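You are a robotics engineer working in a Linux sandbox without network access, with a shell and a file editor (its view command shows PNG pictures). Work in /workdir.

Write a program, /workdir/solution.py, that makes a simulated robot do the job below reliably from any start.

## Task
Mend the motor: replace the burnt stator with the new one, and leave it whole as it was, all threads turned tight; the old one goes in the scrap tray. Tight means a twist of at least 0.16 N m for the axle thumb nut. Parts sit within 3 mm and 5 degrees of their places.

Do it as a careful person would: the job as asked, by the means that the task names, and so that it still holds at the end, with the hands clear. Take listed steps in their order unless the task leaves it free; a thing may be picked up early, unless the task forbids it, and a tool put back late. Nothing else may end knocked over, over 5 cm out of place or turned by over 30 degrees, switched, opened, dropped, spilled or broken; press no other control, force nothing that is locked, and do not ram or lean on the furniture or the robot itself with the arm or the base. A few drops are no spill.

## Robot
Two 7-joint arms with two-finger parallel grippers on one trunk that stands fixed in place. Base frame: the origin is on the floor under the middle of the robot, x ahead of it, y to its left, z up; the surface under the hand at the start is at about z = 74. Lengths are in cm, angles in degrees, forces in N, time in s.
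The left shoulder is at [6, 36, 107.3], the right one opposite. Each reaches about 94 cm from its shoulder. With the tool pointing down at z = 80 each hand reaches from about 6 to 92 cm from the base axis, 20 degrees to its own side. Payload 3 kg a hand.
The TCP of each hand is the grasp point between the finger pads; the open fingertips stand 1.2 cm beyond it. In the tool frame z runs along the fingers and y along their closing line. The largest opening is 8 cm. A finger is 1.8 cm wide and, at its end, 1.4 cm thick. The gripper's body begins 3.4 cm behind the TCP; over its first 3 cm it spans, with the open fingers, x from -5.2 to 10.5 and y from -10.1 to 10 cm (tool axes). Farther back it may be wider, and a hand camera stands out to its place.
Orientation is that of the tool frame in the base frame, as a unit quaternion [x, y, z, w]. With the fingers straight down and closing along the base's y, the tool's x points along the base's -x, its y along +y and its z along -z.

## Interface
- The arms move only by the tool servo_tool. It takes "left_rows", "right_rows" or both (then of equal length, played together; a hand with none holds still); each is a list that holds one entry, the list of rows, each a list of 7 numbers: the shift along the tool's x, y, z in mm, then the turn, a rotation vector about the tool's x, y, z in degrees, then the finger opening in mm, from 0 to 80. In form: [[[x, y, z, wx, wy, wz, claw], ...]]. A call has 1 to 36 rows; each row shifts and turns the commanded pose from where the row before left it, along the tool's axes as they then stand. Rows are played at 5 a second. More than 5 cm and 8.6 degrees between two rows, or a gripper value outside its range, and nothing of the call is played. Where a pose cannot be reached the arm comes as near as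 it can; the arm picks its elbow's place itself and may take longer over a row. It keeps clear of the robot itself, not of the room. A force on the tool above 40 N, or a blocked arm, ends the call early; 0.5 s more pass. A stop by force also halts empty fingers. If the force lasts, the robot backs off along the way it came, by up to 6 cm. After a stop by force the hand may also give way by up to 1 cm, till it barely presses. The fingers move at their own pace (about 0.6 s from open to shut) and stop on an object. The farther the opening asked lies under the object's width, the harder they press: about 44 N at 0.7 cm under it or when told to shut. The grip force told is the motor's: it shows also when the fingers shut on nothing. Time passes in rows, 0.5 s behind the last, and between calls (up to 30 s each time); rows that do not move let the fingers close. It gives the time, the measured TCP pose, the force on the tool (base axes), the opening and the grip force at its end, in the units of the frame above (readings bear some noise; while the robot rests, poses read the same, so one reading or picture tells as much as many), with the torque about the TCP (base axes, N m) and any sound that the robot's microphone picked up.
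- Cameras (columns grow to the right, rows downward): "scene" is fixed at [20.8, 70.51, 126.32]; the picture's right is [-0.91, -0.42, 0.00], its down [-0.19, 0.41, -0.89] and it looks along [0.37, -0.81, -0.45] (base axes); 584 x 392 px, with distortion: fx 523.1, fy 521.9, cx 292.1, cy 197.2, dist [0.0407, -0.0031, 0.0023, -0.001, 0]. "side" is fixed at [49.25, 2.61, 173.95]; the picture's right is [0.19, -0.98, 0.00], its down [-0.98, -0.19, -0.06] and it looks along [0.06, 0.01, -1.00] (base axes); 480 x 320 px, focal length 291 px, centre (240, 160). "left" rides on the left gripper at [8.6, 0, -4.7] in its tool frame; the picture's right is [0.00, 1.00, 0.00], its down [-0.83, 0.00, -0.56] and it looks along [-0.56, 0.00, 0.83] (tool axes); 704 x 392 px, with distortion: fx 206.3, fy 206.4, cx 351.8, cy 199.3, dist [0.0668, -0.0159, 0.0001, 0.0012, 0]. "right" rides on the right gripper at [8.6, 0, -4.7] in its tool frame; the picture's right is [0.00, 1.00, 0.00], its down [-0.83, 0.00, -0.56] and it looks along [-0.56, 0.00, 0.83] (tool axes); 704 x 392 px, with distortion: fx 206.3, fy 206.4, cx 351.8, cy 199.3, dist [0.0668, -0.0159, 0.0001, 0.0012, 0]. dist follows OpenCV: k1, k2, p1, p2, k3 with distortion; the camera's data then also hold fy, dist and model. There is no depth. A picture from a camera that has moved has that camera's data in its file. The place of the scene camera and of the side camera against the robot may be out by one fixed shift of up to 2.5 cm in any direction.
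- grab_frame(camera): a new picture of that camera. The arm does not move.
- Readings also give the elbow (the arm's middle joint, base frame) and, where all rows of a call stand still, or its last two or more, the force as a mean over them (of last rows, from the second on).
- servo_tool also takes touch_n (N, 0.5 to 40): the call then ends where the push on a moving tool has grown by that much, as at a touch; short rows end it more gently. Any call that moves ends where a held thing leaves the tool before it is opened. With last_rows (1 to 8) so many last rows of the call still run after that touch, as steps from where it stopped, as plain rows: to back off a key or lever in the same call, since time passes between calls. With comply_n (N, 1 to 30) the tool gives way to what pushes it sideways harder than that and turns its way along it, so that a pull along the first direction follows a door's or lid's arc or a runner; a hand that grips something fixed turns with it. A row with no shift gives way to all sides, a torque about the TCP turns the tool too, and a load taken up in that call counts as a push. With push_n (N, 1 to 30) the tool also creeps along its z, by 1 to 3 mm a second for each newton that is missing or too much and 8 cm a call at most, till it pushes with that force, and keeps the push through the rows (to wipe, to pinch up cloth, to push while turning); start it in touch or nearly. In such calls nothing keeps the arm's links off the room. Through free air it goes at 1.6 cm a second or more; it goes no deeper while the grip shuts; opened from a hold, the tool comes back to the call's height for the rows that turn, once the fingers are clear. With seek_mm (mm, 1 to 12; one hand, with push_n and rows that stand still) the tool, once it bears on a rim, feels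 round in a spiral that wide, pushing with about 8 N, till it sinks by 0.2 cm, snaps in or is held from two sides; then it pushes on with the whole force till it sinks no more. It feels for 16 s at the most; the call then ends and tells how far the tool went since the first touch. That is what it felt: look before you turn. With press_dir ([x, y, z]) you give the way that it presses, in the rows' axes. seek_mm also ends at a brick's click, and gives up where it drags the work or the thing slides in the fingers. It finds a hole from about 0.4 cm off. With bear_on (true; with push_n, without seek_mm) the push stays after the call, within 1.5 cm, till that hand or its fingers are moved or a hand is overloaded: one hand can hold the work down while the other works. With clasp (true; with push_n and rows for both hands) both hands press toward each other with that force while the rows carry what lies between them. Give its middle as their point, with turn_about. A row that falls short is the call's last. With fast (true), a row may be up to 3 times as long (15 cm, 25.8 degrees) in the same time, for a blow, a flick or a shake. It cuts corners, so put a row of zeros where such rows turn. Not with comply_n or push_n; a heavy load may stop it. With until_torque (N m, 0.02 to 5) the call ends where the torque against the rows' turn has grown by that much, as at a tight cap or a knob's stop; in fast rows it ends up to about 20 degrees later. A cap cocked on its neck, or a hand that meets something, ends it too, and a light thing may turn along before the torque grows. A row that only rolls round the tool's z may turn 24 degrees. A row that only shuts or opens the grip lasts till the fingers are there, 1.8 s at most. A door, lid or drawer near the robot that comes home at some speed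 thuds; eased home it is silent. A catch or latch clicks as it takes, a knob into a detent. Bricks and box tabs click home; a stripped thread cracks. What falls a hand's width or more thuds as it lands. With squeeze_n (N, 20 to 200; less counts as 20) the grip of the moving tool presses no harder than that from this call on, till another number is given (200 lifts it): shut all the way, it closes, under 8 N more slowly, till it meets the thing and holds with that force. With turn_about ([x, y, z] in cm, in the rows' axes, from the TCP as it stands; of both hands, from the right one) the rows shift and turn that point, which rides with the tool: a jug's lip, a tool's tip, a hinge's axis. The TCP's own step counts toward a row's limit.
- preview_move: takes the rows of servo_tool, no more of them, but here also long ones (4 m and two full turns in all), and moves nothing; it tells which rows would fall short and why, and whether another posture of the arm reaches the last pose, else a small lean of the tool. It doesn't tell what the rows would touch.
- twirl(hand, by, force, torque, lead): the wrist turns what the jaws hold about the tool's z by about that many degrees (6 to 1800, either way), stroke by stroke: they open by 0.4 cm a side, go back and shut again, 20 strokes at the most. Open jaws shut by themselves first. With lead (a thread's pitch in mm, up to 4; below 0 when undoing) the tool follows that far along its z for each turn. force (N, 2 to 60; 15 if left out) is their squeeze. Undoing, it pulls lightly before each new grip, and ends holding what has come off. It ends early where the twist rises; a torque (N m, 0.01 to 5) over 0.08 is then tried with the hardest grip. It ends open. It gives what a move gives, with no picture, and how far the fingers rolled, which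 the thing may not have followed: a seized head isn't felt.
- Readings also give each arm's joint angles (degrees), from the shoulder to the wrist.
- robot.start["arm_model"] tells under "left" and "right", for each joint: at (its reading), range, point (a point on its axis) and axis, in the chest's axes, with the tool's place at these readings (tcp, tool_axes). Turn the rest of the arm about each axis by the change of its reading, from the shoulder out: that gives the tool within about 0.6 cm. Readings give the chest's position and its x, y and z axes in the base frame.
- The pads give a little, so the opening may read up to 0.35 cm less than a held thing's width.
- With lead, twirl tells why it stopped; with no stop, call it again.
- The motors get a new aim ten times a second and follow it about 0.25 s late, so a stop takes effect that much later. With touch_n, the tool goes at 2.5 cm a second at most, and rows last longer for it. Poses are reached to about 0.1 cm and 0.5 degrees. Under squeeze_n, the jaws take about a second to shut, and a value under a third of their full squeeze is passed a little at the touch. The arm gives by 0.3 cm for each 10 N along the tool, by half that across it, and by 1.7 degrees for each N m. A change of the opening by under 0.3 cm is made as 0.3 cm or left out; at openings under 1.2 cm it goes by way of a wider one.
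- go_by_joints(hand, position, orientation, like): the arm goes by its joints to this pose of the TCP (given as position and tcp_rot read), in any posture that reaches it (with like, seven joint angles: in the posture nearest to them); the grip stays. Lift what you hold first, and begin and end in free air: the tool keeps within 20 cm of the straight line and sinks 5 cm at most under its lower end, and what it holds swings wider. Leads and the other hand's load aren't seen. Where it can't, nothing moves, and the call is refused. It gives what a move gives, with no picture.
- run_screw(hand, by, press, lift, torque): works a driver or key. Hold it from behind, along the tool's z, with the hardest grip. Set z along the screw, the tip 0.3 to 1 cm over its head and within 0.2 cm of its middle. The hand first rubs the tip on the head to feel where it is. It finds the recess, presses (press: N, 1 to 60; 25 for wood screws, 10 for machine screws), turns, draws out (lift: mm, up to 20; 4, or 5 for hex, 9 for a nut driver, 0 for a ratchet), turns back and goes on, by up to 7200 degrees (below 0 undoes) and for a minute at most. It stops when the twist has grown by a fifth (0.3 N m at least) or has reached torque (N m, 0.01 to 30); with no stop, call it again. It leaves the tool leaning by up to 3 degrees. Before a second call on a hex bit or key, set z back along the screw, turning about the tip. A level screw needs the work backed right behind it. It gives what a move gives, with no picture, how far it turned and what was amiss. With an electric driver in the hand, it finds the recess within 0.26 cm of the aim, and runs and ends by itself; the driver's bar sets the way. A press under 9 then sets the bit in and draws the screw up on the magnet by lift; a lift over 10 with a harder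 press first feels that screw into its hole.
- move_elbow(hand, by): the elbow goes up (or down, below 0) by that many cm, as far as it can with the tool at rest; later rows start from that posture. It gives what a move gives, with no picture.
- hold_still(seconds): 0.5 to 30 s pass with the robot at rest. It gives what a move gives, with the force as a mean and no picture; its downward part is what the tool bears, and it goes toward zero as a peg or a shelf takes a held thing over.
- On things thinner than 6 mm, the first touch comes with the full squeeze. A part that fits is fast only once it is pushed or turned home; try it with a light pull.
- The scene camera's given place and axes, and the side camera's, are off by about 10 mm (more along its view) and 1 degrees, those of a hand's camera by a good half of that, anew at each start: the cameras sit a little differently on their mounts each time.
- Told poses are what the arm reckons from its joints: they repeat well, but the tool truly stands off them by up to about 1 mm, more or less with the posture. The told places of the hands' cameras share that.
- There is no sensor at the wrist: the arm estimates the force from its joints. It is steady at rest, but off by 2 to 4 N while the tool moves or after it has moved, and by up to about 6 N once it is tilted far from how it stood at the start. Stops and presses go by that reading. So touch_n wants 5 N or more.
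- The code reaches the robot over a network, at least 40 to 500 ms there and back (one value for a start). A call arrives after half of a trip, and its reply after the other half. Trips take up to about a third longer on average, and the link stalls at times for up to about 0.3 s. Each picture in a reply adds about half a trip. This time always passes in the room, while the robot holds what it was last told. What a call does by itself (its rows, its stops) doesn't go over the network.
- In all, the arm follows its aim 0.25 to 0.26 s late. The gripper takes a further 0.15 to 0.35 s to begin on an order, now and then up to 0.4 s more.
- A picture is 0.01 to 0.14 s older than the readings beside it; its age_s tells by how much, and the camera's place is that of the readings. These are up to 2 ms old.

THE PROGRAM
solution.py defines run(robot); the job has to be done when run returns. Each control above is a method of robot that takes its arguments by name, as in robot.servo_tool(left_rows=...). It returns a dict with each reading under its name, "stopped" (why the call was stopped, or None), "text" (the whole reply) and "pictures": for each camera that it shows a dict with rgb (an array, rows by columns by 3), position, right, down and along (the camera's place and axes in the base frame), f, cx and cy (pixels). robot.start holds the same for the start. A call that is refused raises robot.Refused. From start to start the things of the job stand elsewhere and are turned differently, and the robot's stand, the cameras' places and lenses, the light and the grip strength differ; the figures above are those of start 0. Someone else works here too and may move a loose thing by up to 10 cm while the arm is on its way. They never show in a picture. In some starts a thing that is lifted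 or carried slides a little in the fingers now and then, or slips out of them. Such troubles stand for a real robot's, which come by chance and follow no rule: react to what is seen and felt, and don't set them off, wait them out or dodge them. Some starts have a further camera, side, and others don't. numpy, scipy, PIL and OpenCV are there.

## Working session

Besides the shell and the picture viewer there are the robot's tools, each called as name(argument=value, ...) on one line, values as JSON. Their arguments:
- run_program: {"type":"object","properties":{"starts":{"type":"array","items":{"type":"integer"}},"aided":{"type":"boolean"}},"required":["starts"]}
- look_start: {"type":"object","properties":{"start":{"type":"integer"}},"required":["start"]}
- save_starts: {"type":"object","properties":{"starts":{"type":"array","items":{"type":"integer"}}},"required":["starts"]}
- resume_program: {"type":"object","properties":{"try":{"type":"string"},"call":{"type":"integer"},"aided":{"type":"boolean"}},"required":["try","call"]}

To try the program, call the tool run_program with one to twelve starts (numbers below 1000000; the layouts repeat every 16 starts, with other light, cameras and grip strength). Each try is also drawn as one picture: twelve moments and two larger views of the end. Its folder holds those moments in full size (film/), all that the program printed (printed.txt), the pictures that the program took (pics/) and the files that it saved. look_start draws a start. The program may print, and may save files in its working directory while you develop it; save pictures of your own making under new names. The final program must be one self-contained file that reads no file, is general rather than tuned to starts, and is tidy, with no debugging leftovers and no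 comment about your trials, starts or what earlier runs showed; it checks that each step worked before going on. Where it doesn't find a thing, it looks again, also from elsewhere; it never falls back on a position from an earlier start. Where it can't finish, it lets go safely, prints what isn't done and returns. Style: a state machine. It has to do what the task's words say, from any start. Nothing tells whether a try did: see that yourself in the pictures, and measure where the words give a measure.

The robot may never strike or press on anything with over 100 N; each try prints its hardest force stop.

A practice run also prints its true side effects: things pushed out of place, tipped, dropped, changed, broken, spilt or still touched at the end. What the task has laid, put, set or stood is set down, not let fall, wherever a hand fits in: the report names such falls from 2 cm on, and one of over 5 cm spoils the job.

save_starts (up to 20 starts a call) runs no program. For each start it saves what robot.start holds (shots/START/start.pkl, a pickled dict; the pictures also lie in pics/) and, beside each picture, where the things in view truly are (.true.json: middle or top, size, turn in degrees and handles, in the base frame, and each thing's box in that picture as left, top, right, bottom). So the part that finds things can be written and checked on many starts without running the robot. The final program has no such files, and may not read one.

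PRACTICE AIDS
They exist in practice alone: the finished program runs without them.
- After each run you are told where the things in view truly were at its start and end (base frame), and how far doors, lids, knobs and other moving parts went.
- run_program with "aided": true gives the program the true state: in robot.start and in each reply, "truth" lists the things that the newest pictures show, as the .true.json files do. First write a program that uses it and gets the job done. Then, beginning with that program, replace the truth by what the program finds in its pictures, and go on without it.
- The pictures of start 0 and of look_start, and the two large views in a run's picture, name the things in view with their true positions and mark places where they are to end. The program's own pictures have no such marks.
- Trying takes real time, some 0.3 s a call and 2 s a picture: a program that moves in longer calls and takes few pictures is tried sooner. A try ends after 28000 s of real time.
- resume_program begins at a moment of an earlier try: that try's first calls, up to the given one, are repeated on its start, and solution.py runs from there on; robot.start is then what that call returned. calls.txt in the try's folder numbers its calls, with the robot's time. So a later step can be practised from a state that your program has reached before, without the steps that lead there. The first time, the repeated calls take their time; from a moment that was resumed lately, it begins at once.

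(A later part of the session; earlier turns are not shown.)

```bash
cd /workdir; ls; wc -l src/*; cat build.sh; cat src/a_base.py src/b_models.py
```

```text
__pycache__
build.sh
dev
main.py
pics
runs
shots
solution.py
src
start0
tmp
  108 src/a_base.py
  171 src/b_models.py
  235 src/c_vision.py
  214 src/d_arm.py
  187 src/e_scene.py
  645 src/f_job.py
 1560 total
#!/bin/bash
cd /workdir; python3 - "$1" <<'P'
import glob,sys
s='\n\n'.join(open(f).read().strip('\n')+'\n' for f in sorted(glob.glob('src/[a-f]_*.py')))
open('main.py','w').write(s)
open('solution.py','w').write(s+(open('dev/suffix.py').read() if sys.argv[1]=='dev' else ''))
P
python3 -m py_compile solution.py && python3 -m pyflakes main.py 2>/dev/null; wc -l main.py
"""Mend the motor: take it apart, scrap the burnt stator, rebuild it round the new one.

Lengths are in cm and angles in degrees, in the robot's base frame. A hand's pose is
(x, y, z, yaw, lean): the TCP, its turn about the vertical, its lean about the closing line.
"""
from dataclasses import dataclass
from functools import cached_property, lru_cache
from itertools import islice, product

import cv2
import numpy as np
from scipy.spatial.transform import Rotation


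class Trouble(Exception):
    """A step did not work out and has to be tried again."""


class Lost(Trouble):
    """The part is no longer between the fingers."""


# ---------------------------------------------------------------- geometry

class Frame:
    """A place and an orientation."""

    def __init__(self, origin, axes):
        self.origin = np.array(origin, float)
        self.axes = np.array(axes, float)

    @classmethod
    def at(cls, x, y, z, yaw=0.0, pitch=0.0):
        return cls((x, y, z), Rotation.from_euler("ZY", (yaw, pitch), degrees=True).as_matrix())

    def __matmul__(self, inner):
        return Frame(self.outward(inner.origin), self.axes @ inner.axes)

    def inverse(self):
        return Frame(self.inward(np.zeros(3)), self.axes.T)

    def outward(self, points):
        return np.asarray(points) @ self.axes.T + self.origin

    def inward(self, points):
        return (np.asarray(points) - self.origin) @ self.axes

    @property
    def yaw(self):
        return np.degrees(np.arctan2(self.axes[1, 0], self.axes[0, 0]))

    @property
    def tilt(self):
        return np.degrees(np.arccos(np.clip(self.axes[2, 2], -1, 1)))


def turned(rotation_vector):
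    return Rotation.from_rotvec(rotation_vector, degrees=True).as_matrix()


def wrap(angle, period=360.0):
    return (angle + period / 2) % period - period / 2


def apart(a, b):
    """Distance between two points, seen from above."""
    return np.hypot(a[0] - b[0], a[1] - b[1])


def ramp(value, low, high):
    return np.clip((value - low) / (high - low), 0, 1)


def arc(radius, height, count, start=0.0, end=360.0):
    """Points on a level arc, and their tangents."""
    angle = np.radians(start + (end - start) * (np.arange(count) + 0.5) / count)
    cos, sin, zero = np.cos(angle), np.sin(angle), np.zeros(count)
    return np.c_[radius * cos, radius * sin, zero + height], np.c_[-sin, cos, zero]


def ring(radius, height, count=16):
    return arc(radius, height, count)[0]


def sides(corners, spacing, trim=0.0):
    """For each side of an anticlockwise polygon: points on it, its direction, its outward normal."""
    corners = np.array(corners, float)
    for a, b in zip(corners, np.roll(corners, -1, axis=0)):
        length = np.linalg.norm(b - a)
        along = (b - a) / length
        count = max(2, round((length - 2 * trim) / spacing))
        steps = trim + (length - 2 * trim) * (np.arange(count) + 0.5) / count
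        yield a + steps[:, None] * along, along, np.array([along[1], -along[0]])


def rectangle(half_x, half_y, x=0.0, y=0.0):
    return [(x + half_x, y - half_y), (x + half_x, y + half_y), (x - half_x, y + half_y), (x - half_x, y - half_y)]


def border(corners, offset, spacing):
    """Points that run round a polygon, so far outside it."""
    return np.vstack([points + offset * out for points, _, out in sides(corners, spacing, max(0.0, -offset))])


def raised(points, height):
    return np.c_[points, np.full(len(points), height)]


# ---------------------------------------------------------------- what the things look like
# Marks are (colour, weight, points): where a thing shows a colour or, weighted below 0, must not.
# Edges carry the way that the colour changes across them, from inside to outside.

BRIGHTER, DARKER = (0.4, 0.5, 0.1), (-0.4, -0.5, -0.1)
REDDER, LESS_RED = (1.0, -0.5, -0.5), (-1.0, 0.5, 0.5)
LESS_YELLOW, ANY = (-0.6, -0.4, 1.0), (0.0, 0.0, 0.0)

TABLE_ABOUT = 74.0
PLATE = (4.47, 9.47, 0.7)
CLAMP, CLAMP_PLACES = (1.76, 0.66, 3.78), (6.64, -4.43)
AXLE_TOP = 8.9
PITCH = 0.125
TRAY, TRAY_WALL, TRAY_FLOOR = (5.5, 6.5, 3.0), 0.7, 0.4
LEAFLET_HALF, LEAFLET_LENGTH, LEAFLET_SLOPE = 21.0, 30.0, 61.5
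LEAFLET_PRINTS = (
    ((5.85, 3.05), (19.85, 3.05), (19.85, 9.65), (5.85, 9.65)),
    ((-9.4, 6.7), (0.9, 2.55), (4.35, 5.55), (-6.0, 8.8)),
    ((-19.6, 20.15), (-12.75, 17.65), (-10.6, 19.4), (-17.5, 21.55)),
    ((3.2, 19.0), (7.3, 19.0), (7.3, 21.9), (3.2, 21.9)),
)


@dataclass(eq=False)
class Part:
    """A round part of the motor. Its frame lies in the middle of its underside."""
    name: str
    radius: float
    height: float
    wall: tuple             # heights between which it has its full radius
    width: float            # across the flats
    flats: tuple            # angle of the first flat, and from one to the next
    seat: float             # height over the table when fitted
    entry: float            # height over the seat at which its bore has to be in line
    tint: str               # the colour that gives it away
    marks: tuple
    circles: tuple          # (radius, height, which stretch shows, colour change)
    underside: tuple = ()   # its circles when upside down, if they differ
    play: float = 0.0       # how far over its seat it may stick
    period: float = 15.0    # turn after which it looks the same
    home: float = 0.0       # its turn against the stand when fitted
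    push: float = 0.0       # force that snaps it home, in N
    frame: Frame = None     # where it lies; None while it is in a hand or missing

    @property
    def flip(self):
        return Frame.at(0, 0, self.height, 0, 180)

    @property
    def blot(self):
        """Marks that fit roughly, however it lies."""
        return ((self.tint, 1.0, np.vstack([ring(0.45 * self.radius, 0, 8), ring(0.75 * self.radius, 0)])),
                (self.tint, -1.0, ring(1.3 * self.radius + 0.3, 0)))

    def outline(self, eye):
        """The edges that show from an eye: over the part, under it or beside it."""
        rise = (eye[2] - self.height / 2) / np.linalg.norm(eye)
        if rise > 0.25:
            return [circle_edge(*circle, eye) for circle in self.circles]
        if rise < -0.25:
            flip = self.flip
            edges = [circle_edge(*circle, flip.inward(eye)) for circle in self.underside or self.circles]
            return [(flip.outward(points), tangents @ flip.axes.T, change) for points, tangents, change in edges]
        return wall_edges(0.97 * self.radius, *self.wall, eye)

    def skin(self):
        return np.vstack([ring(self.radius * share, height, count)
                          for share, count in ((0.1, 2), (0.55, 12), (1.0, 24)) for height in (0, self.height)])

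    def flat_yaws(self):
        """The yaws at which a hand's fingers meet two flats."""
        first, step = self.flats
        return (self.frame.yaw + first) % step + np.arange(-270, 270, step)


def make_parts():
    stator = dict(radius=2.38, height=1.4, wall=(0.1, 1.3), width=4.6, flats=(0, 30), seat=4.8, entry=1.2, play=1.3)
    burnt = Part(
        "burnt stator", **stator, tint="black",
        marks=(("black", 1.0, ring(1.75, 1.35)), ("black", -0.7, ring(3.3, 0.7)), ("red", -0.5, ring(1.75, 1.4))),
        circles=((2.35, 0.05, "near", BRIGHTER), (2.28, 1.25, "far", BRIGHTER)))
    new = Part(
        "new stator", **stator, tint="copper", period=360, home=180,
        marks=(("teal", 0.5, ring(1.13, 1.36)), ("copper", 0.5, ring(1.75, 1.33))),
        circles=((0.923, 1.364, "all", BRIGHTER), (1.344, 1.35, "all", REDDER),
                 (2.19, 1.21, "near", LESS_RED), (2.173, 1.318, "far", LESS_RED)))
    bell = Part(
        "bell", radius=2.9, height=2.3, wall=(0.0, 2.0), width=5.6, flats=(15, 30), seat=4.7, entry=3.05, play=3.0,
        tint="red", period=60, home=30, push=24,
        marks=(("red", 0.7, ring(2.5, 2.0)), ("red", 0.3, ring(0.8, 2.3)), ("red", -0.8, ring(3.8, 1.4))),
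        circles=((2.806, 1.44, "near", LESS_RED), (2.698, 2.009, "far", LESS_RED), (2.317, 2.035, "near", REDDER),
                 (1.125, 2.284, "near", DARKER), (0.361, 2.275, "all", REDDER)),
        underside=((2.8, 2.3, "all", ANY), (2.35, 2.3, "all", ANY), (2.75, 0.3, "near", ANY)))
    collar = Part(
        "collar", radius=0.9, height=0.9, wall=(0.0, 0.87), width=1.62, flats=(22.5, 45), seat=7.0, entry=2.0, tint="yellow",
        marks=(("yellow", 1.0, ring(0.66, 0.9)), ("yellow", -0.7, ring(1.8, 0.45)), ("teal", -1.0, ring(1.3, 0.9))),
        circles=((0.399, 0.871, "all", BRIGHTER), (0.872, 0.848, "far", LESS_YELLOW),
                 (0.858, -0.014, "near", LESS_YELLOW)))
    nut = Part(
        "thumb nut", radius=1.4, height=1.3, wall=(0.3, 1.28), width=2.52, flats=(22.5, 45), seat=7.9, entry=1.0, play=1.0,
        tint="steel",
        marks=(("steel", 0.6, ring(0.9, 1.3)), ("black", 0.4, ring(0.2, 1.3, 6)), ("black", -0.5, ring(0.9, 1.3)),
               ("steel", -0.3, ring(2.4, 0.65))),
        circles=((0.402, 1.274, "all", BRIGHTER), (1.358, 1.271, "all", ANY), (1.381, 0.289, "near", ANY)),
        underside=((0.402, 1.3, "all", BRIGHTER), (0.78, 1.3, "all", ANY), (1.37, 1.0, "all", ANY),
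                   (1.37, 0.02, "near", ANY)))
    return burnt, new, bell, collar, nut


def circle_edge(radius, height, stretch, change, eye):
    bearing = np.degrees(np.arctan2(eye[1], eye[0]))
    half = np.degrees(np.arccos(min(1.0, radius / max(np.hypot(eye[0], eye[1]), 1e-6))))
    start, end = {"all": (0, 360), "near": (-0.85 * half, 0.85 * half), "far": (half, 360 - half)}[stretch]
    count = max(2, round((end - start) / 360 * (16 + 20 * radius)))
    return *arc(radius, height, count, bearing + start, bearing + end), change


def wall_edges(radius, low, high, eye):
    """The outline of a drum that is seen from the side."""
    bearing = np.degrees(np.arctan2(eye[1], eye[0]))
    half = np.degrees(np.arccos(min(1.0, radius / np.hypot(eye[0], eye[1]))))
    flanks = np.vstack([arc(radius, height, 2, bearing - 2 * half, bearing + 2 * half)[0]
                        for height in np.arange(low + 0.1, high, 0.1)])
    return [(flanks, np.tile([0, 0, 1.0], (len(flanks), 1)), ANY),
            *(circle_edge(radius, height, "near", ANY, eye) for height in (low, high))]


def box_edges(corners, low, high, change, eye, trim):
    """The outline of a block: the foot of the sides that face the eye, the top of the others."""
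    return [(raised(points, low if (eye[:2] - points[0]) @ out > 0 else high),
             np.tile([*along, 0], (len(points), 1)), change)
            for points, along, out in sides(corners, 0.4, trim)]


def plate_outline(eye):
    return box_edges(rectangle(*PLATE[:2]), 0, PLATE[2], BRIGHTER, eye, 0.5)


def stand_outline(eye):
    return plate_outline(eye) + [edge for y in CLAMP_PLACES for edge in box_edges(
        rectangle(*CLAMP[:2], y=y), CLAMP[2], CLAMP[2], DARKER, eye, 0.15)]


def motor_outline(eye):
    circles = ((2.8, 6.1, "near", LESS_RED), (2.8, 6.57, "far", LESS_RED),
               (1.36, 9.2, "all", ANY), (0.42, 9.2, "all", BRIGHTER))
    return stand_outline(eye) + [circle_edge(*circle, eye) for circle in circles]


def tray_outline(eye):
    return box_edges(rectangle(*TRAY[:2]), 0, TRAY[2], LESS_RED, eye, 1.5)


def on_leaflet(points):
    """From places on the leaflet (to the right, up the slope) to its frame, which lies at its foot."""
    right, up = np.asarray(points, float).T
    slope = np.radians(LEAFLET_SLOPE)
    return np.c_[up * np.cos(slope), -right, up * np.sin(slope)]


PLATE_MARKS = (("blue", 1.0, raised(border(rectangle(*PLATE[:2]), -0.7, 1.5), PLATE[2])),
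               ("blue", -1.0, raised(border(rectangle(*PLATE[:2]), 1.0, 1.5), 0.0)))
MOTOR_MARKS = (*((colour, 0.85 * weight, points) for colour, weight, points in PLATE_MARKS),
               ("red", 0.15, ring(2.55, 6.5)))
TRAY_MARKS = (("red", 0.6, raised(border(rectangle(*TRAY[:2]), -0.6, 1.5), TRAY[2])),
              ("red", 0.4, raised(border(rectangle(*TRAY[:2]), -0.6, 1.5), 0.0)),
              ("red", -0.8, raised(border(rectangle(*TRAY[:2]), 1.3, 1.5), TRAY[2] / 2)))
LEAFLET_MARKS = tuple(("ink", weight, on_leaflet(np.vstack([border(p, offset, 1.5) for p in LEAFLET_PRINTS])))
                      for weight, offset in ((1.0, -0.6), (-1.0, 0.8)))
```

```bash
cd /workdir; cat src/c_vision.py
```

```text
# ---------------------------------------------------------------- vision

MOUNT_SPREAD = (0.7, 0.7, 0.7, 0.6, 0.6, 0.6)
FIXED = (0, 0, 0, 0, 0, 0)
SLIDING = (1, 1, 0, 0, 0, 0)
SLIDING_TURNING = (1, 1, 0, 0, 0, 5)
FLOATING = (1, 1, 0.5, 0, 0, 0)
TUMBLING = (1, 1, 1, 20, 20, 20)
ON_AXLE = (0.03, 0.03, 0.5, 0, 0, 0)
ATTITUDES = [(yaw, tilt) for tilt, step in ((0, 360), (30, 60), (60, 45), (90, 45), (120, 45), (150, 60), (180, 360))
             for yaw in range(0, 360, step)]


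class View:
    """A picture of a hand's camera. The mount holds how that camera sits off its told place."""

    def __init__(self, picture, mount, fingers):
        rgb = picture["rgb"].astype(np.float32)
        patch = rgb[20:235:4, 120:584:4].reshape(-1, 3)
        patch = patch[patch.max(axis=1) <= max(245, np.percentile(patch.max(axis=1), 20))]
        level = patch.sum(axis=1)
        self.image = rgb / np.median(patch[level >= np.median(level)], axis=0)
        self.blurred = {1.0: self.image}
        self.glare = rgb.max(axis=2) > 248
        u, _, v = np.linalg.svd(np.array([picture["right"], picture["down"], picture["along"]], float).T)
        self.told = Frame(picture["position"], u @ v)
        self.focal = np.array([picture["f"], picture.get("fy", picture["f"])])
        self.centre = np.array([picture["cx"], picture["cy"]]) - 0.5
        self.distortion = np.array(picture.get("dist", np.zeros(5)), float)
        self.mount = mount
        self.fingers = fingers

    @property
    def camera(self):
        return self.told @ Frame(self.mount[:3], turned(self.mount[3:]))

    def project(self, points):
        """Pixels of points; those outside the field of view land far off the picture."""
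        local = self.camera.inward(points)
        x, y = (local[..., k] / np.maximum(local[..., 2], 1e-3) for k in (0, 1))
        r2 = np.minimum(x * x + y * y, 4.0)
        k1, k2, p1, p2, k3 = self.distortion
        gain = 1 + r2 * (k1 + r2 * (k2 + r2 * k3))
        bent = np.stack([x * gain + 2 * p1 * x * y + p2 * (r2 + 2 * x * x),
                         y * gain + 2 * p2 * x * y + p1 * (r2 + 2 * y * y)], axis=-1)
        return np.clip(bent * self.focal + self.centre, -5000, 5000)

    @cached_property
    def colours(self):
        """How much each pixel shows each colour (0 to 1), with the table top taken as white."""
        r, g, b = cv2.split(cv2.GaussianBlur(self.image, (0, 0), 0.6) + 0.04)
        red, blue, light = np.log(r / g), np.log(b / g), (r + g + b) / 3 - 0.04
        cold = blue - red
        return {
            "blue": ramp(cold, 0.18, 0.3) * ramp(blue, 0.08, 0.16),
            "red": ramp(red, 0.2, 0.4) * ramp(blue, -0.35, -0.15),
            "teal": ramp(red, -0.08, -0.2) * ramp(blue, 0.18, 0.08),
            "copper": ramp(red, 0.25, 0.45) * ramp(blue, -0.1, -0.3),
            "yellow": ramp(red, 0.42, 0.3) * ramp(blue, -0.15, -0.33),
            "steel": ramp(cold, 0.05, 0.12) * ramp(cold, 0.38, 0.28) * ramp(light, 0.15, 0.3),
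            "black": ramp(light, 0.28, 0.14),
            "ink": ramp(light, 0.48, 0.3),
            "table": np.maximum(ramp(np.hypot(red, blue), 0.11, 0.07) * ramp(light, 0.25, 0.4), self.glare),
            "light": light,
        }

    def clear_of(self, bodies):
        """Which pixels show neither the fingers nor one of these convex bodies."""
        clear = np.ones(self.glare.shape, np.float32)
        for points in (*self.fingers, *bodies):
            points = points[self.camera.inward(points)[:, 2] > 1]
            if len(points) > 2:
                cv2.fillConvexPoly(clear, cv2.convexHull(self.project(points).astype(np.int32)), 0)
        return clear

    def sample(self, colour, points):
        return pick(self.colours[colour], np.atleast_2d(self.project(points)))

    def find_edges(self, points, tangents, changes, radius):
        """The strongest edge across each point of an outline: its pixel, its normal, its weight."""
        pixels = self.project(points)
        along = self.project(points + 0.01 * tangents) - pixels
        along /= np.maximum(np.linalg.norm(along, axis=1, keepdims=True), 1e-9)
        normals = np.c_[-along[:, 1], along[:, 0]]
        scale = max(1.0, radius / 5)
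        if scale not in self.blurred:
            self.blurred[scale] = cv2.GaussianBlur(self.image, (0, 0), 0.7 * scale)
        image = self.blurred[scale]
        steps = np.arange(-radius / scale - 1, radius / scale + 1.01, 0.25) * scale
        line = pixels[:, None] + steps[:, None] * normals[:, None]
        profile = sum(pick(image, line + k * along[:, None], cv2.INTER_CUBIC) for k in (-1, 0, 1)) / 3
        slope, steps = profile[:, 6:] - profile[:, :-6], steps[3:-3]
        strength = np.where(changes.any(axis=1)[:, None], (slope * changes[:, None]).sum(axis=2),
                            np.linalg.norm(slope, axis=2) / np.sqrt(3))
        best = np.clip((strength * (1 - 0.3 * (steps / radius) ** 2)).argmax(axis=1), 1, len(steps) - 2)
        before, peak, after = (strength[np.arange(len(best)), best + k] for k in (-1, 0, 1))
        summit = np.clip((before - after) / np.minimum(before - 2 * peak + after, -1e-9), -4, 4) / 8
        offset = steps[best] + summit * scale
        inside = ((pixels > 4) & (pixels < np.array(self.glare.shape[::-1]) - 5)).all(axis=1)
        weight = ramp(peak, 0.015, 0.1) * (np.abs(offset) < radius) * inside
        return pixels + offset[:, None] * normals, normals, weight, inside


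def pick(image, pixels, method=cv2.INTER_LINEAR):
    pixels = pixels.astype(np.float32)
    grid = pixels.reshape(len(pixels), -1, 2)
    values = cv2.remap(image.astype(np.float32, copy=False), grid, None, method)
    return values.reshape(pixels.shape[:-1] + image.shape[2:])


def match(views, marks, frame):
    return np.mean([sum(weight * view.sample(colour, frame.outward(points)).mean()
                        for colour, weight, points in marks) for view in views])


def search(views, marks, middle, reach, step, yaws=(0.0,), hidden=(), count=1):
    """The places on a level grid round `middle` where the marks match best: (score, frame)."""
    cells = round(reach / step)
    rim = int(max(np.hypot(*points[:, :2].T).max() for _, _, points in marks) / step) + 2
    axis = np.arange(-cells - rim, cells + rim + 1) * step
    grid = np.stack(np.meshgrid(axis, axis, [0.0], indexing="ij"), axis=-1)[:, :, 0] + middle
    masks = [view.clear_of(hidden) for view in views]
    rise = step if step > 0.4 else 0.05

    @lru_cache(None)
    def pixels(level):
        return [view.project(grid + (0, 0, level * rise)) for view in views]

    @lru_cache(None)
    def layer(colour, level):
        seen = sum(pick(mask, at) for mask, at in zip(masks, pixels(level)))
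        shown = sum(pick(view.colours[colour] * mask, at) for view, mask, at in zip(views, masks, pixels(level)))
        return shown / np.maximum(seen, (len(views) + 1) / 2)

    size = 2 * cells + 1
    best, best_yaw = np.full((size, size), -1.0), np.zeros((size, size))
    for yaw in yaws:
        score = np.zeros((size, size), np.float32)
        for colour, weight, points in marks:
            for i, j, level in np.round(Frame.at(0, 0, 0, yaw).outward(points) / (step, step, rise)).astype(int):
                score += weight / len(points) * layer(colour, level)[rim + i:rim + i + size, rim + j:rim + j + size]
        best_yaw[score > best] = yaw
        best = np.maximum(best, score)
    found = []
    for _ in range(count):
        i, j = np.unravel_index(best.argmax(), best.shape)
        found.append((best[i, j], Frame.at(*grid[rim + i, rim + j], best_yaw[i, j])))
        cv2.circle(best, (int(j), int(i)), max(2, rim // 2), -1.0, -1)
    return found


def fit(views, outline, frame, spread, radii, mount_spread=FIXED):
    """Move a frame, and the mount that the views share, till the outline lies on the pictures' edges.

    The spreads tell how far each may be out, in shift and turn. Gives the frame and the share of
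    the outline that has found its edge.
    """
    spreads = np.array([*spread, *mount_spread], float)
    free, mount = spreads > 0, views[0].mount
    moved = np.zeros(6)

    def misses(view, points, pixels, normals):
        return ((view.project(points) - pixels) * normals).sum(axis=1)

    for radius in radii:
        found = []
        for view in views:
            edges = outline(frame.inward(view.camera.origin))
            local, tangents = (np.vstack([edge[k] for edge in edges]) for k in (0, 1))
            changes = np.vstack([np.tile(edge[2], (len(edge[0]), 1)) for edge in edges])
            found.append((view, local, *view.find_edges(
                frame.outward(local), tangents @ frame.axes.T, changes, radius)))
        for _ in range(3 if free.any() else 0):
            stiffness = np.diag((0.25 * radius / spreads[free]) ** 2)
            pull = stiffness @ np.r_[moved, mount][free]
            for view, local, pixels, normals, weight, _ in found:
                points, camera = frame.outward(local), view.camera
                miss = misses(view, points, pixels, normals)
                slope = np.stack([misses(view, points + 1e-3 * e, pixels, normals) - miss for e in np.eye(3)], 1) * 1e3
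                rows = np.c_[slope, np.radians(np.cross(points - frame.origin, slope)), -slope @ camera.axes,
                             -np.radians(np.cross(points - camera.origin, slope)) @ camera.axes][:, free]
                weight = weight / (1 + (miss / (0.2 * radius)) ** 2)
                stiffness = stiffness + rows.T @ (rows * weight[:, None])
                pull = pull + rows.T @ (weight * miss)
            change = np.zeros(12)
            change[free] = -np.linalg.solve(stiffness, pull)
            frame = Frame(frame.origin + change[:3], turned(change[3:6]) @ frame.axes)
            moved += change[:6]
            mount += change[6:]
    hits = sum(((np.abs(misses(view, frame.outward(local), pixels, normals)) < 0.9) & (weight > 0.1)).sum()
               for view, local, pixels, normals, weight, _ in found)
    return frame, hits / max(20, sum(inside.sum() for *_, inside in found))


def round_profile(view, colour, frame, radii, height):
    """A colour, degree by degree round a frame's axis."""
    return np.mean([view.sample(colour, frame.outward(arc(r, height, 360, -0.5, 359.5)[0])) for r in radii], axis=0)


def phase(profile, count):
    """The angle of the first of `count` evenly spaced peaks."""
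    return np.degrees(np.angle(profile @ np.exp(1j * count * np.radians(np.arange(360))))) / count


def with_turn(view, part, frame):
    """The frame turned onto the bell's spokes, or onto the stator's marked tooth; None without a mark."""
    turn = 0.0
    if part.period == 60:
        turn = phase(round_profile(view, "red", frame, (1.5, 1.7, 1.9, 2.1), 1.9), 6)
    elif part.period == 360:
        radii = (1.4, 1.55, 1.7, 1.85, 2.0)
        yellow = round_profile(view, "yellow", frame, radii, 1.42)
        yellow = np.mean([np.roll(yellow, k) for k in range(-3, 4)], axis=0)
        if yellow.max() < 0.35:
            return None
        mark = yellow.argmax()
        tooth = phase(-np.minimum(round_profile(view, "light", frame, radii, 1.3), 0.5), 12) + 15
        turn = mark + wrap(tooth - mark, 30)
    return frame @ Frame.at(0, 0, 0, turn)




def fit_tumbled(views, part, place):
    """The frame of a part that lies at a place in any attitude, and the share of its outline that fits."""
    starts = [Frame.at(*place, *attitude) @ Frame.at(0, 0, -depth * part.height)
              for attitude, depth in product(ATTITUDES, (0.4, 0.9))]
    radii = (25, 16, 9, 5, 3) if part.radius > 2 else (6, 5, 3)
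    rough = [fit(views, part.outline, start, TUMBLING, radii) for start in starts]
    frame, share = max((fit(views, part.outline, frame, TUMBLING, (3, 2, 1.5))
                        for frame, _ in sorted(rough, key=lambda result: -result[1])[:10]), key=lambda result: result[1])
    if not part.underside:
        up, down = sorted((frame, frame @ part.flip), key=lambda frame: frame.tilt)
        frame = with_turn(max(views, key=lambda view: up.inward(view.camera.origin)[2]), part, up) or down
    return frame, share
```

```bash
cd /workdir; cat src/d_arm.py
```

```text
# ---------------------------------------------------------------- the arms

DOWN = Frame((0, 0, 0), np.diag([-1.0, 1.0, -1.0]))
UP = np.array([0, 0, 1.0, 0, 0])
FINGERTIP = 1.27
GRIP = 1.4                                  # height of the TCP over the underside of a small part
LEAN_RANGE = (-28, 48)                      # between these the hand keeps off the table
WRIST_BACK, WRIST_SIDE, ARM_LENGTH = 20.7, 8.8, 71.9
REST, KEEP_OFF = (31.0, 0.0, 0.5), 27.0     # where a hand waits, from its shoulder; how far the other one stays
# Boxes in the tool frame, as (x, y, z) spans; a finger's y counts from the face of its pad.
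FINGER = (((-0.9, 0.9), (0.0, 1.45), (-0.9, FINGERTIP)), ((-0.9, 0.9), (0.3, 2.0), (-1.6, -0.9)),
          ((-0.9, 0.9), (0.8, 2.7), (-3.4, -1.6)))
HAND = (((-2.0, 2.0), (-9.7, 9.7), (-5.8, -3.35)), ((-3.0, 3.0), (-10.2, 10.2), (-10.0, -5.8)),
        ((-5.2, -2.5), (-1.9, 1.9), (-9.0, -4.4)), ((8.2, 10.3), (-1.6, 1.6), (-5.8, -4.8)),
        ((6.8, 11.2), (-1.6, 1.6), (-9.0, -5.8)), ((-4.4, 4.4), (-10.0, 10.0), (-15.0, -11.0)),
        ((-5.0, 5.0), (-5.0, 5.0), (-25.0, -21.0)))


def tool_frame(pose):
    return Frame.at(*pose) @ DOWN


def tip_depth(lean):
    """How far the fingers reach below the TCP."""
    return FINGERTIP * np.cos(np.radians(lean)) + 0.9 * np.sin(np.radians(abs(lean)))


def release_lean(held):
    """The lean at which a hand lays its part down, and the tilt that the part then has.

    A part that is too far over to be righted in one go is stood on its rim first.
    """
    up = held.axes[:, 2]
    upright = np.degrees(np.arctan2(up[0], -up[2]))
    lean = np.clip(upright, *LEAN_RANGE)
    if abs(upright - lean) > 40:
        lean = np.clip(upright - 90 * np.sign(upright), *LEAN_RANGE)
    return lean, upright - lean


def placing(part, held, place, yaw):
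    """The pose of a hand that rests its part on a place."""
    lean, _ = release_lean(held)
    load = (tool_frame((0, 0, 0, yaw, lean)) @ held).outward(part.skin())
    depth = max(-load[:, 2].min(), tip_depth(lean))
    return np.array([*(place[:2] - load[:, :2].mean(axis=0)), place[2] + depth, yaw, lean])


def skin(boxes):
    """Points all over the faces of boxes."""
    points = []
    for spans in boxes:
        axes = [np.linspace(low, high, int(np.ceil((high - low) / 0.8)) + 1) for low, high in spans]
        grid = np.stack(np.meshgrid(*axes, indexing="ij"), axis=-1).reshape(-1, 3)
        points.append(grid[(np.isclose(grid, grid.min(axis=0)) | np.isclose(grid, grid.max(axis=0))).any(axis=1)])
    return np.vstack(points)


FINGER_SKIN, HAND_SKIN = skin(FINGER), skin(HAND)


def finger_skins(opening):
    return [(FINGER_SKIN + (0, opening / 2, 0)) * (1, side, 1) for side in (1, -1)]


class Arm:
    """One arm with its hand and camera. It keeps track of the pose that the rows have commanded."""

    def __init__(self, robot, side):
        self.robot, self.side = robot, side
        self.outwards = 1 if side == "left" else -1
        self.reading = robot.start
        model = robot.start["arm_model"][side]
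        self.shoulder = np.add(robot.start["chest position"], model["point"][1])
        self.rest = np.array([*(self.shoulder + REST), 0, 0])
        self.roll_range = model["range"][6]
        self.roll_sense = np.sign(model["axis"][6][2])
        self.aim = self.tool
        self.pose = np.array([*self.aim.origin, (self.aim @ DOWN).yaw, 0.0])
        self.roll_zero = self.read("joint angles")[6] - self.roll_sense * (self.pose[3] - self.bearing(self.pose))
        self.opening = min(self.gap, 8.0)
        self.mount = np.zeros(6)
        self.calibrated = False
        self.held = None        # the frame of the part in the hand, in the tool frame

    def read(self, name):
        return self.reading[f"{self.side}_{name}"]

    @property
    def tool(self):
        return Frame(self.read("position"), Rotation.from_quat(self.read("tcp_rot")).as_matrix())

    @property
    def gap(self):
        return self.read("finger_gap")

    def bearing(self, place):
        return np.degrees(np.arctan2(place[1] - self.shoulder[1], place[0] - self.shoulder[0]))

    def roll_at(self, pose):
        return self.roll_zero + self.roll_sense * (pose[3] - self.bearing(pose))

    def stretch(self, pose):
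        """How far the wrist is from the shoulder at a pose."""
        tool = tool_frame(pose)
        along = tool.axes[:, 2]
        out = tool.origin - WRIST_BACK * along - self.shoulder
        across = out - (out @ along) * along
        return np.linalg.norm(out - WRIST_SIDE * across / np.linalg.norm(across))

    def reaches(self, pose, margin=1.0):
        low, high = self.roll_range
        return (25 < self.stretch(pose) < ARM_LENGTH - margin and low + 12 < self.roll_at(pose) < high - 12
                and apart(pose, self.rest[:2] * (1, -1)) > KEEP_OFF)

    def within_reach(self, pose):
        """The pose, drawn in toward the shoulder as far as needed."""
        pose = np.array(pose, float)
        while self.stretch(pose) > ARM_LENGTH - 0.3:
            pose[:2] += 0.005 * (self.shoulder[:2] - pose[:2])
        return pose

    def look(self):
        picture = self.robot.grab_frame(camera=self.side)["pictures"][self.side]
        return View(picture, self.mount, [self.tool.outward(points) for points in finger_skins(self.gap)])

    def rows_through(self, poses):
        rows = []
        for pose in poses:
            step = self.aim.inverse() @ tool_frame(pose)
            shift = np.round(step.origin * 10, 1)
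            turn = np.round(Rotation.from_matrix(step.axes).as_rotvec(degrees=True), 1)
            if abs(turn[2]) > 8.2:
                turn[:2] = 0
            self.aim = self.aim @ Frame(shift / 10, turned(turn))
            self.pose = np.array(pose, float)
            rows.append([*shift.tolist(), *turn.tolist(), 10.0 * self.opening])
        return rows

    def rows_to(self, pose, step=3.5):
        change = np.asarray(pose, float) - self.pose
        count = int(max(np.linalg.norm(change[:3]) / step, np.linalg.norm(change[3:]) / 7.5) + 0.999) or 1
        return self.rows_through([self.pose + change * k / count for k in range(1, count + 1)])

    def rows_round(self, pivot, turn, rise=0.0):
        """Rows that roll the upright hand about a vertical line."""
        count = int(np.ceil(abs(turn) / 22.5)) or 1
        start, arm = self.pose, self.pose[:2] - pivot[:2]
        return self.rows_through([
            (*(pivot[:2] + turned((0, 0, turn * share))[:2, :2] @ arm), start[2] + rise * share,
             start[3] + turn * share, 0.0) for share in np.arange(1, count + 1) / count])

    def rows_grip(self, opening):
        self.opening = float(np.clip(opening, 0, 8))
        return self.rows_rest(1)

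    def rows_rest(self, count):
        return [[0.0] * 6 + [10.0 * self.opening]] * count

    def send(self, rows, bearing=False, **options):
        """Play rows; False if they were stopped. `bearing`: the hand ends in touch with something fixed."""
        for first in range(0, len(rows), 36):
            self.reading = self.robot.servo_tool(**{f"{self.side}_rows": [rows[first:first + 36]]}, **options)
            if self.reading["stopped"]:
                self.take_reading_as_aim()
                if "left the tool" in self.reading["stopped"]:
                    raise Lost("it slipped from the fingers")
                return False
        if not bearing:
            error = self.aim.inverse() @ self.tool
            if np.linalg.norm(error.origin) > 0.6:
                self.take_reading_as_aim()
                raise Trouble("the arm fell short of its pose")
            self.aim = self.aim @ Frame(error.origin / 2, turned(Rotation.from_matrix(error.axes).as_rotvec(True) / 2))
        return True

    def take_reading_as_aim(self):
        self.aim = self.tool
        yaw, lean, _ = Rotation.from_matrix((self.aim @ DOWN).axes).as_euler("ZYX", degrees=True)
        about = self.bearing(self.aim.origin) + self.roll_sense * (self.read("joint angles")[6] - self.roll_zero)
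        self.pose = np.array([*self.aim.origin, about + wrap(yaw - about), lean])

    def move(self, pose, step=3.5):
        if not self.send(self.rows_to(pose, step) + self.rows_rest(1)):
            raise Trouble("the hand met something on its way")

    def settle(self, pose):
        """Go to a pose as exactly as the arm can."""
        for _ in range(4):
            self.move(pose, 1.0)
            if apart(self.tool.origin, pose) < 0.035:
                return

    def feel(self, pose, force, step=0.4, bearing=False):
        """Go slowly to a pose; False if the hand is held up twice on the way."""
        return any(self.send(self.rows_to(pose, step), bearing, touch_n=force) for _ in range(2))

    def grip(self, opening, bearing=False):
        self.send(self.rows_grip(opening), bearing)

    def press(self, force, **options):
        """Push along the fingers with a force. A stop by touch ends it, since that leaves the hand barely pressing."""
        if self.send(self.rows_rest(8), bearing=True, push_n=force, **options):
            self.take_reading_as_aim()
            self.send(self.rows_to(self.pose - UP, 0.1), bearing=True, touch_n=5)

    def tuck_elbow(self):
        """Raise an elbow that has drifted sideways, where walls may be."""
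        elbow = np.array(self.read("elbow"))
        if apart(elbow, self.shoulder) * abs(np.sin(np.radians(self.bearing(elbow) - self.bearing(self.pose)))) > 14:
            self.reading = self.robot.move_elbow(hand=self.side, by=10)
            self.take_reading_as_aim()
```

```bash
cd /workdir; cat src/e_scene.py
```

```text
# ---------------------------------------------------------------- the bench

class Solid:
    """A block, given by its middle and half sizes; with `rounding`, its upright edges are rounded."""

    def __init__(self, frame, middle, half, rounding=0.0):
        self.frame = frame @ Frame.at(*middle)
        self.half, self.rounding = np.array(half, float), rounding
        self.top = self.frame.origin[2] + np.abs(self.frame.axes[2]) @ self.half

    @classmethod
    def cylinder(cls, frame, radius, low, high):
        return cls(frame, (0, 0, (low + high) / 2), (radius, radius, (high - low) / 2), radius)

    def distance(self, points):
        over = np.abs(self.frame.inward(points)) - self.half
        flat = over[:, :2] + self.rounding
        side = np.hypot(*np.maximum(flat, 0).T) + np.minimum(flat.max(axis=1), 0) - self.rounding
        return np.hypot(np.maximum(side, 0), np.maximum(over[:, 2], 0)) + np.minimum(np.maximum(side, over[:, 2]), 0)


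class Bench:
    """Where the things on the table are, and how much room they leave."""

    def __init__(self):
        self.stand = self.tray = self.leaflet = None
        self.parts = make_parts()
        self.overviews = []
        self.clutter = []       # solids that were felt but not seen

    @property
    def table(self):
        return self.stand.origin[2]

    def on_axle(self, height, yaw=0.0):
        return Frame.at(*self.stand.origin[:2], self.table + height, yaw)

    def is_on_axle(self, part):
        return part.frame is not None and part.frame.tilt < 0.1 and apart(part.frame.origin, self.stand.origin) < 0.5

    def is_askew(self, part):
        """Whether a part neither sits on the axle nor lies flat."""
        place = part.frame.origin
        return not self.is_on_axle(part) and (part.frame.tilt > 0.1 or abs(place[2] - self.floor(place)) > 0.1)

    def stack(self):
        """The parts on the axle, from the bottom up."""
        return sorted(filter(self.is_on_axle, self.parts), key=lambda part: part.frame.origin[2] + part.height)

    def is_seated(self, part):
        turn = wrap(part.frame.yaw - self.stand.yaw - part.home) if part.period == 360 else 0.0
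        return self.is_on_axle(part) and abs(part.frame.origin[2] - self.table - part.seat) < 0.2 and abs(turn) < 4

    def in_tray(self, place, margin=0.0):
        return (np.abs(self.tray.inward(place)[:2]) < np.array(TRAY[:2]) - margin).all()

    def floor(self, place):
        """The height of the level surface under a place."""
        if (np.abs(self.stand.inward(place)[:2]) < PLATE[:2]).all():
            return self.table + PLATE[2]
        return self.table + (TRAY_FLOOR if self.in_tray(place) else 0.0)

    def hidden(self):
        """The leaflet, whose pictures must not be taken for parts."""
        if self.leaflet is None:
            return []
        face = list(product(np.linspace(-LEAFLET_HALF, LEAFLET_HALF, 22), np.linspace(0.8, LEAFLET_LENGTH, 16)))
        return [self.leaflet.outward(on_leaflet(face))]

    def backdrop(self):
        """The leaflet's board: the only thing that stands as high as a hand at the axle."""
        if self.leaflet is None:
            return []
        board = self.leaflet @ Frame.at(0, 0, 0, 0, 90 - LEAFLET_SLOPE)
        return [Solid(board, (6, 0, LEAFLET_LENGTH / 2), (6.2, LEAFLET_HALF + 0.3, LEAFLET_LENGTH / 2))]

    def solids(self, but=None):
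        stand, (x, y, z), wall = self.stand, TRAY, TRAY_WALL / 2
        solids = [Solid(stand, (0, 0, PLATE[2] / 2), (*PLATE[:2], PLATE[2] / 2)),
                  Solid(stand, (0, 1.6, 2.0), (1.3, 7.8, 2.0)),
                  *(Solid(stand, (0, place, CLAMP[2] / 2), (*CLAMP[:2], CLAMP[2] / 2)) for place in CLAMP_PLACES),
                  Solid.cylinder(stand, 2.5, 3.6, 4.8), Solid.cylinder(stand, 0.9, 4.8, 6.0),
                  Solid.cylinder(stand, 0.45, 6.0, AXLE_TOP)]
        for side in (1, -1):
            solids += [Solid(self.tray, (side * (x - wall), 0, z / 2), (wall, y, z / 2)),
                       Solid(self.tray, (0, side * (y - wall), z / 2), (x, wall, z / 2))]
        solids += [Solid.cylinder(part.frame, part.radius, 0, part.height)
                   for part in self.parts if part is not but and part.frame is not None]
        return solids + self.backdrop() + self.clutter

    def room(self, solids, pose, opening, load=None):
        """How far the hand keeps from the solids, up to 3 cm.

        On its way (with a load, which may be empty) all count; else not those that lie under the fingers.
        """
        tool = tool_frame(pose)
        body = tool.outward(HAND_SKIN)
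        ends = tool.outward(np.vstack(finger_skins(opening) + ([] if load is None else [load])))
        points, lowest = np.vstack([body, ends]), ends[:, 2].min()
        room = min(3.0, body[:, 2].min() - self.table)
        for solid in solids:
            near = body if load is None and solid.top < lowest - 0.05 else points
            near = near[near[:, 2] < solid.top + room]
            if len(near):
                room = min(room, solid.distance(near).min())
        return room

    def roomiest(self, options, solids):
        """The cheapest of (cost, pose, opening, ...) once a lack of room is priced in; None if all are too tight."""
        best, lowest = None, np.inf
        for option in sorted(options, key=lambda option: option[0]):
            cost, pose, opening = option[:3]
            if cost >= lowest:
                break
            for rise in (0, 1.5, 3, 4.5, 6.5, 9):
                room = self.room(solids, pose + rise * UP, opening)
                cost = max(cost, option[0] + 3 / min(room, 1.2) - 2.5) if room > 0.12 else np.inf
                if cost >= lowest:
                    break
            else:
                best, lowest = option[1:], cost
        return best

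    def is_bare_table(self, places, radius):
        """For each place, whether the overviews show nothing but table top round it."""
        points = places[:, None] + np.vstack([ring(radius, 0), ring(radius / 2, 0, 8)])
        shown = [pick(view.colours["table"] * view.clear_of(self.hidden()), view.project(points))
                 for view in self.overviews]
        return (np.max(shown, axis=0) > 0.5).mean(axis=1) > 0.9

    def confirm(self, part, views, guess, spread):
        """Lay a part's outline on the pictures near a guess: (how sure, its frame), or (0, None)."""
        frame, share = fit(views, part.outline, guess, spread, (7, 4, 2.5, 1.5))
        colour = match(views, part.marks, frame)
        frame = with_turn(views[0], part, frame) if (share > 0.4 or spread is FIXED) and colour > 0.45 else None
        return (0.0, None) if frame is None else (share + colour, frame)

    def spot(self, part, views, middle, reach):
        """The frame of a part that lies flat, or sits on the axle, within reach of a place; else None."""
        yaw = self.stand.yaw + part.home if part.frame is None else part.frame.yaw
        guesses = []
        for floor in self.table + np.array([0.0, TRAY_FLOOR, PLATE[2]]):
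            for score, frame in search(views, part.marks, np.array([*middle[:2], floor]), reach, 0.2, (yaw,),
                                       self.hidden(), 3):
                if score > 0.35 and abs(self.floor(frame.origin) - floor) < 0.05:
                    guesses.append((frame, SLIDING))
        if apart(middle, self.stand.origin) < reach:
            frames = [self.on_axle(part.seat + rise, yaw) for rise in np.arange(0, part.play + 0.05, 0.1)]
            best = max(frames, key=lambda frame: match(views, part.marks, frame))
            guesses.append((best, ON_AXLE if part.play else FIXED))
        results = [self.confirm(part, views, *guess) for guess in guesses]
        return max(results, key=lambda result: result[0], default=(0.0, None))[1]

    def suspects(self, part, views, middle, reach):
        """Places at any height where the views agree on a patch of the part's colour: (score, place), best first."""
        solids, found = self.solids(but=part), []
        for height in np.arange(0.5, AXLE_TOP + 1, 0.4):
            level = np.array([*middle[:2], self.table + height])
            for score, frame in search(views, part.blot, level, reach, 0.3, hidden=self.hidden(), count=2):
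                gap = min(height, *(solid.distance(frame.origin[None])[0] for solid in solids))
                rests = part.height / 4 < gap < part.radius + 0.5 or apart(frame.origin, self.stand.origin) < 0.6
                if rests and score > 0.2:
                    found.append((score, frame.origin))
        return sorted(found, key=lambda suspect: -suspect[0])

    def identify(self, part, views, place):
        """From close views of a place, the frame of the part, however it lies there; None if it is not there."""
        frame, square = None, self.spot(part, views, place, 2)
        for colour, middle in self.suspects(part, views, place, 1.5):
            if abs(middle[2] - place[2]) < 2:
                fitted, share = fit_tumbled(views, part, middle)
                frame = fitted if share > 0.55 and share + colour > 1.13 else None
                break
        if square is None or frame is not None and (frame.tilt > 10 or abs(frame.origin[2] - square.origin[2]) > 0.35):
            return frame
        return square

    def spot_tray(self, views, middle, reach):
        """Look for the tray near a place, and keep its frame if it is there."""
        (score, guess), = search(views, TRAY_MARKS, np.array([*middle[:2], self.table]), reach, 0.5,
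                                 range(-90, 90, 5), self.hidden())
        frame, share = fit(views, tray_outline, guess, SLIDING_TURNING, (10, 6, 3))
        if score > 0.4:
            self.tray = frame if share > 0.3 else guess
        return score > 0.4
```

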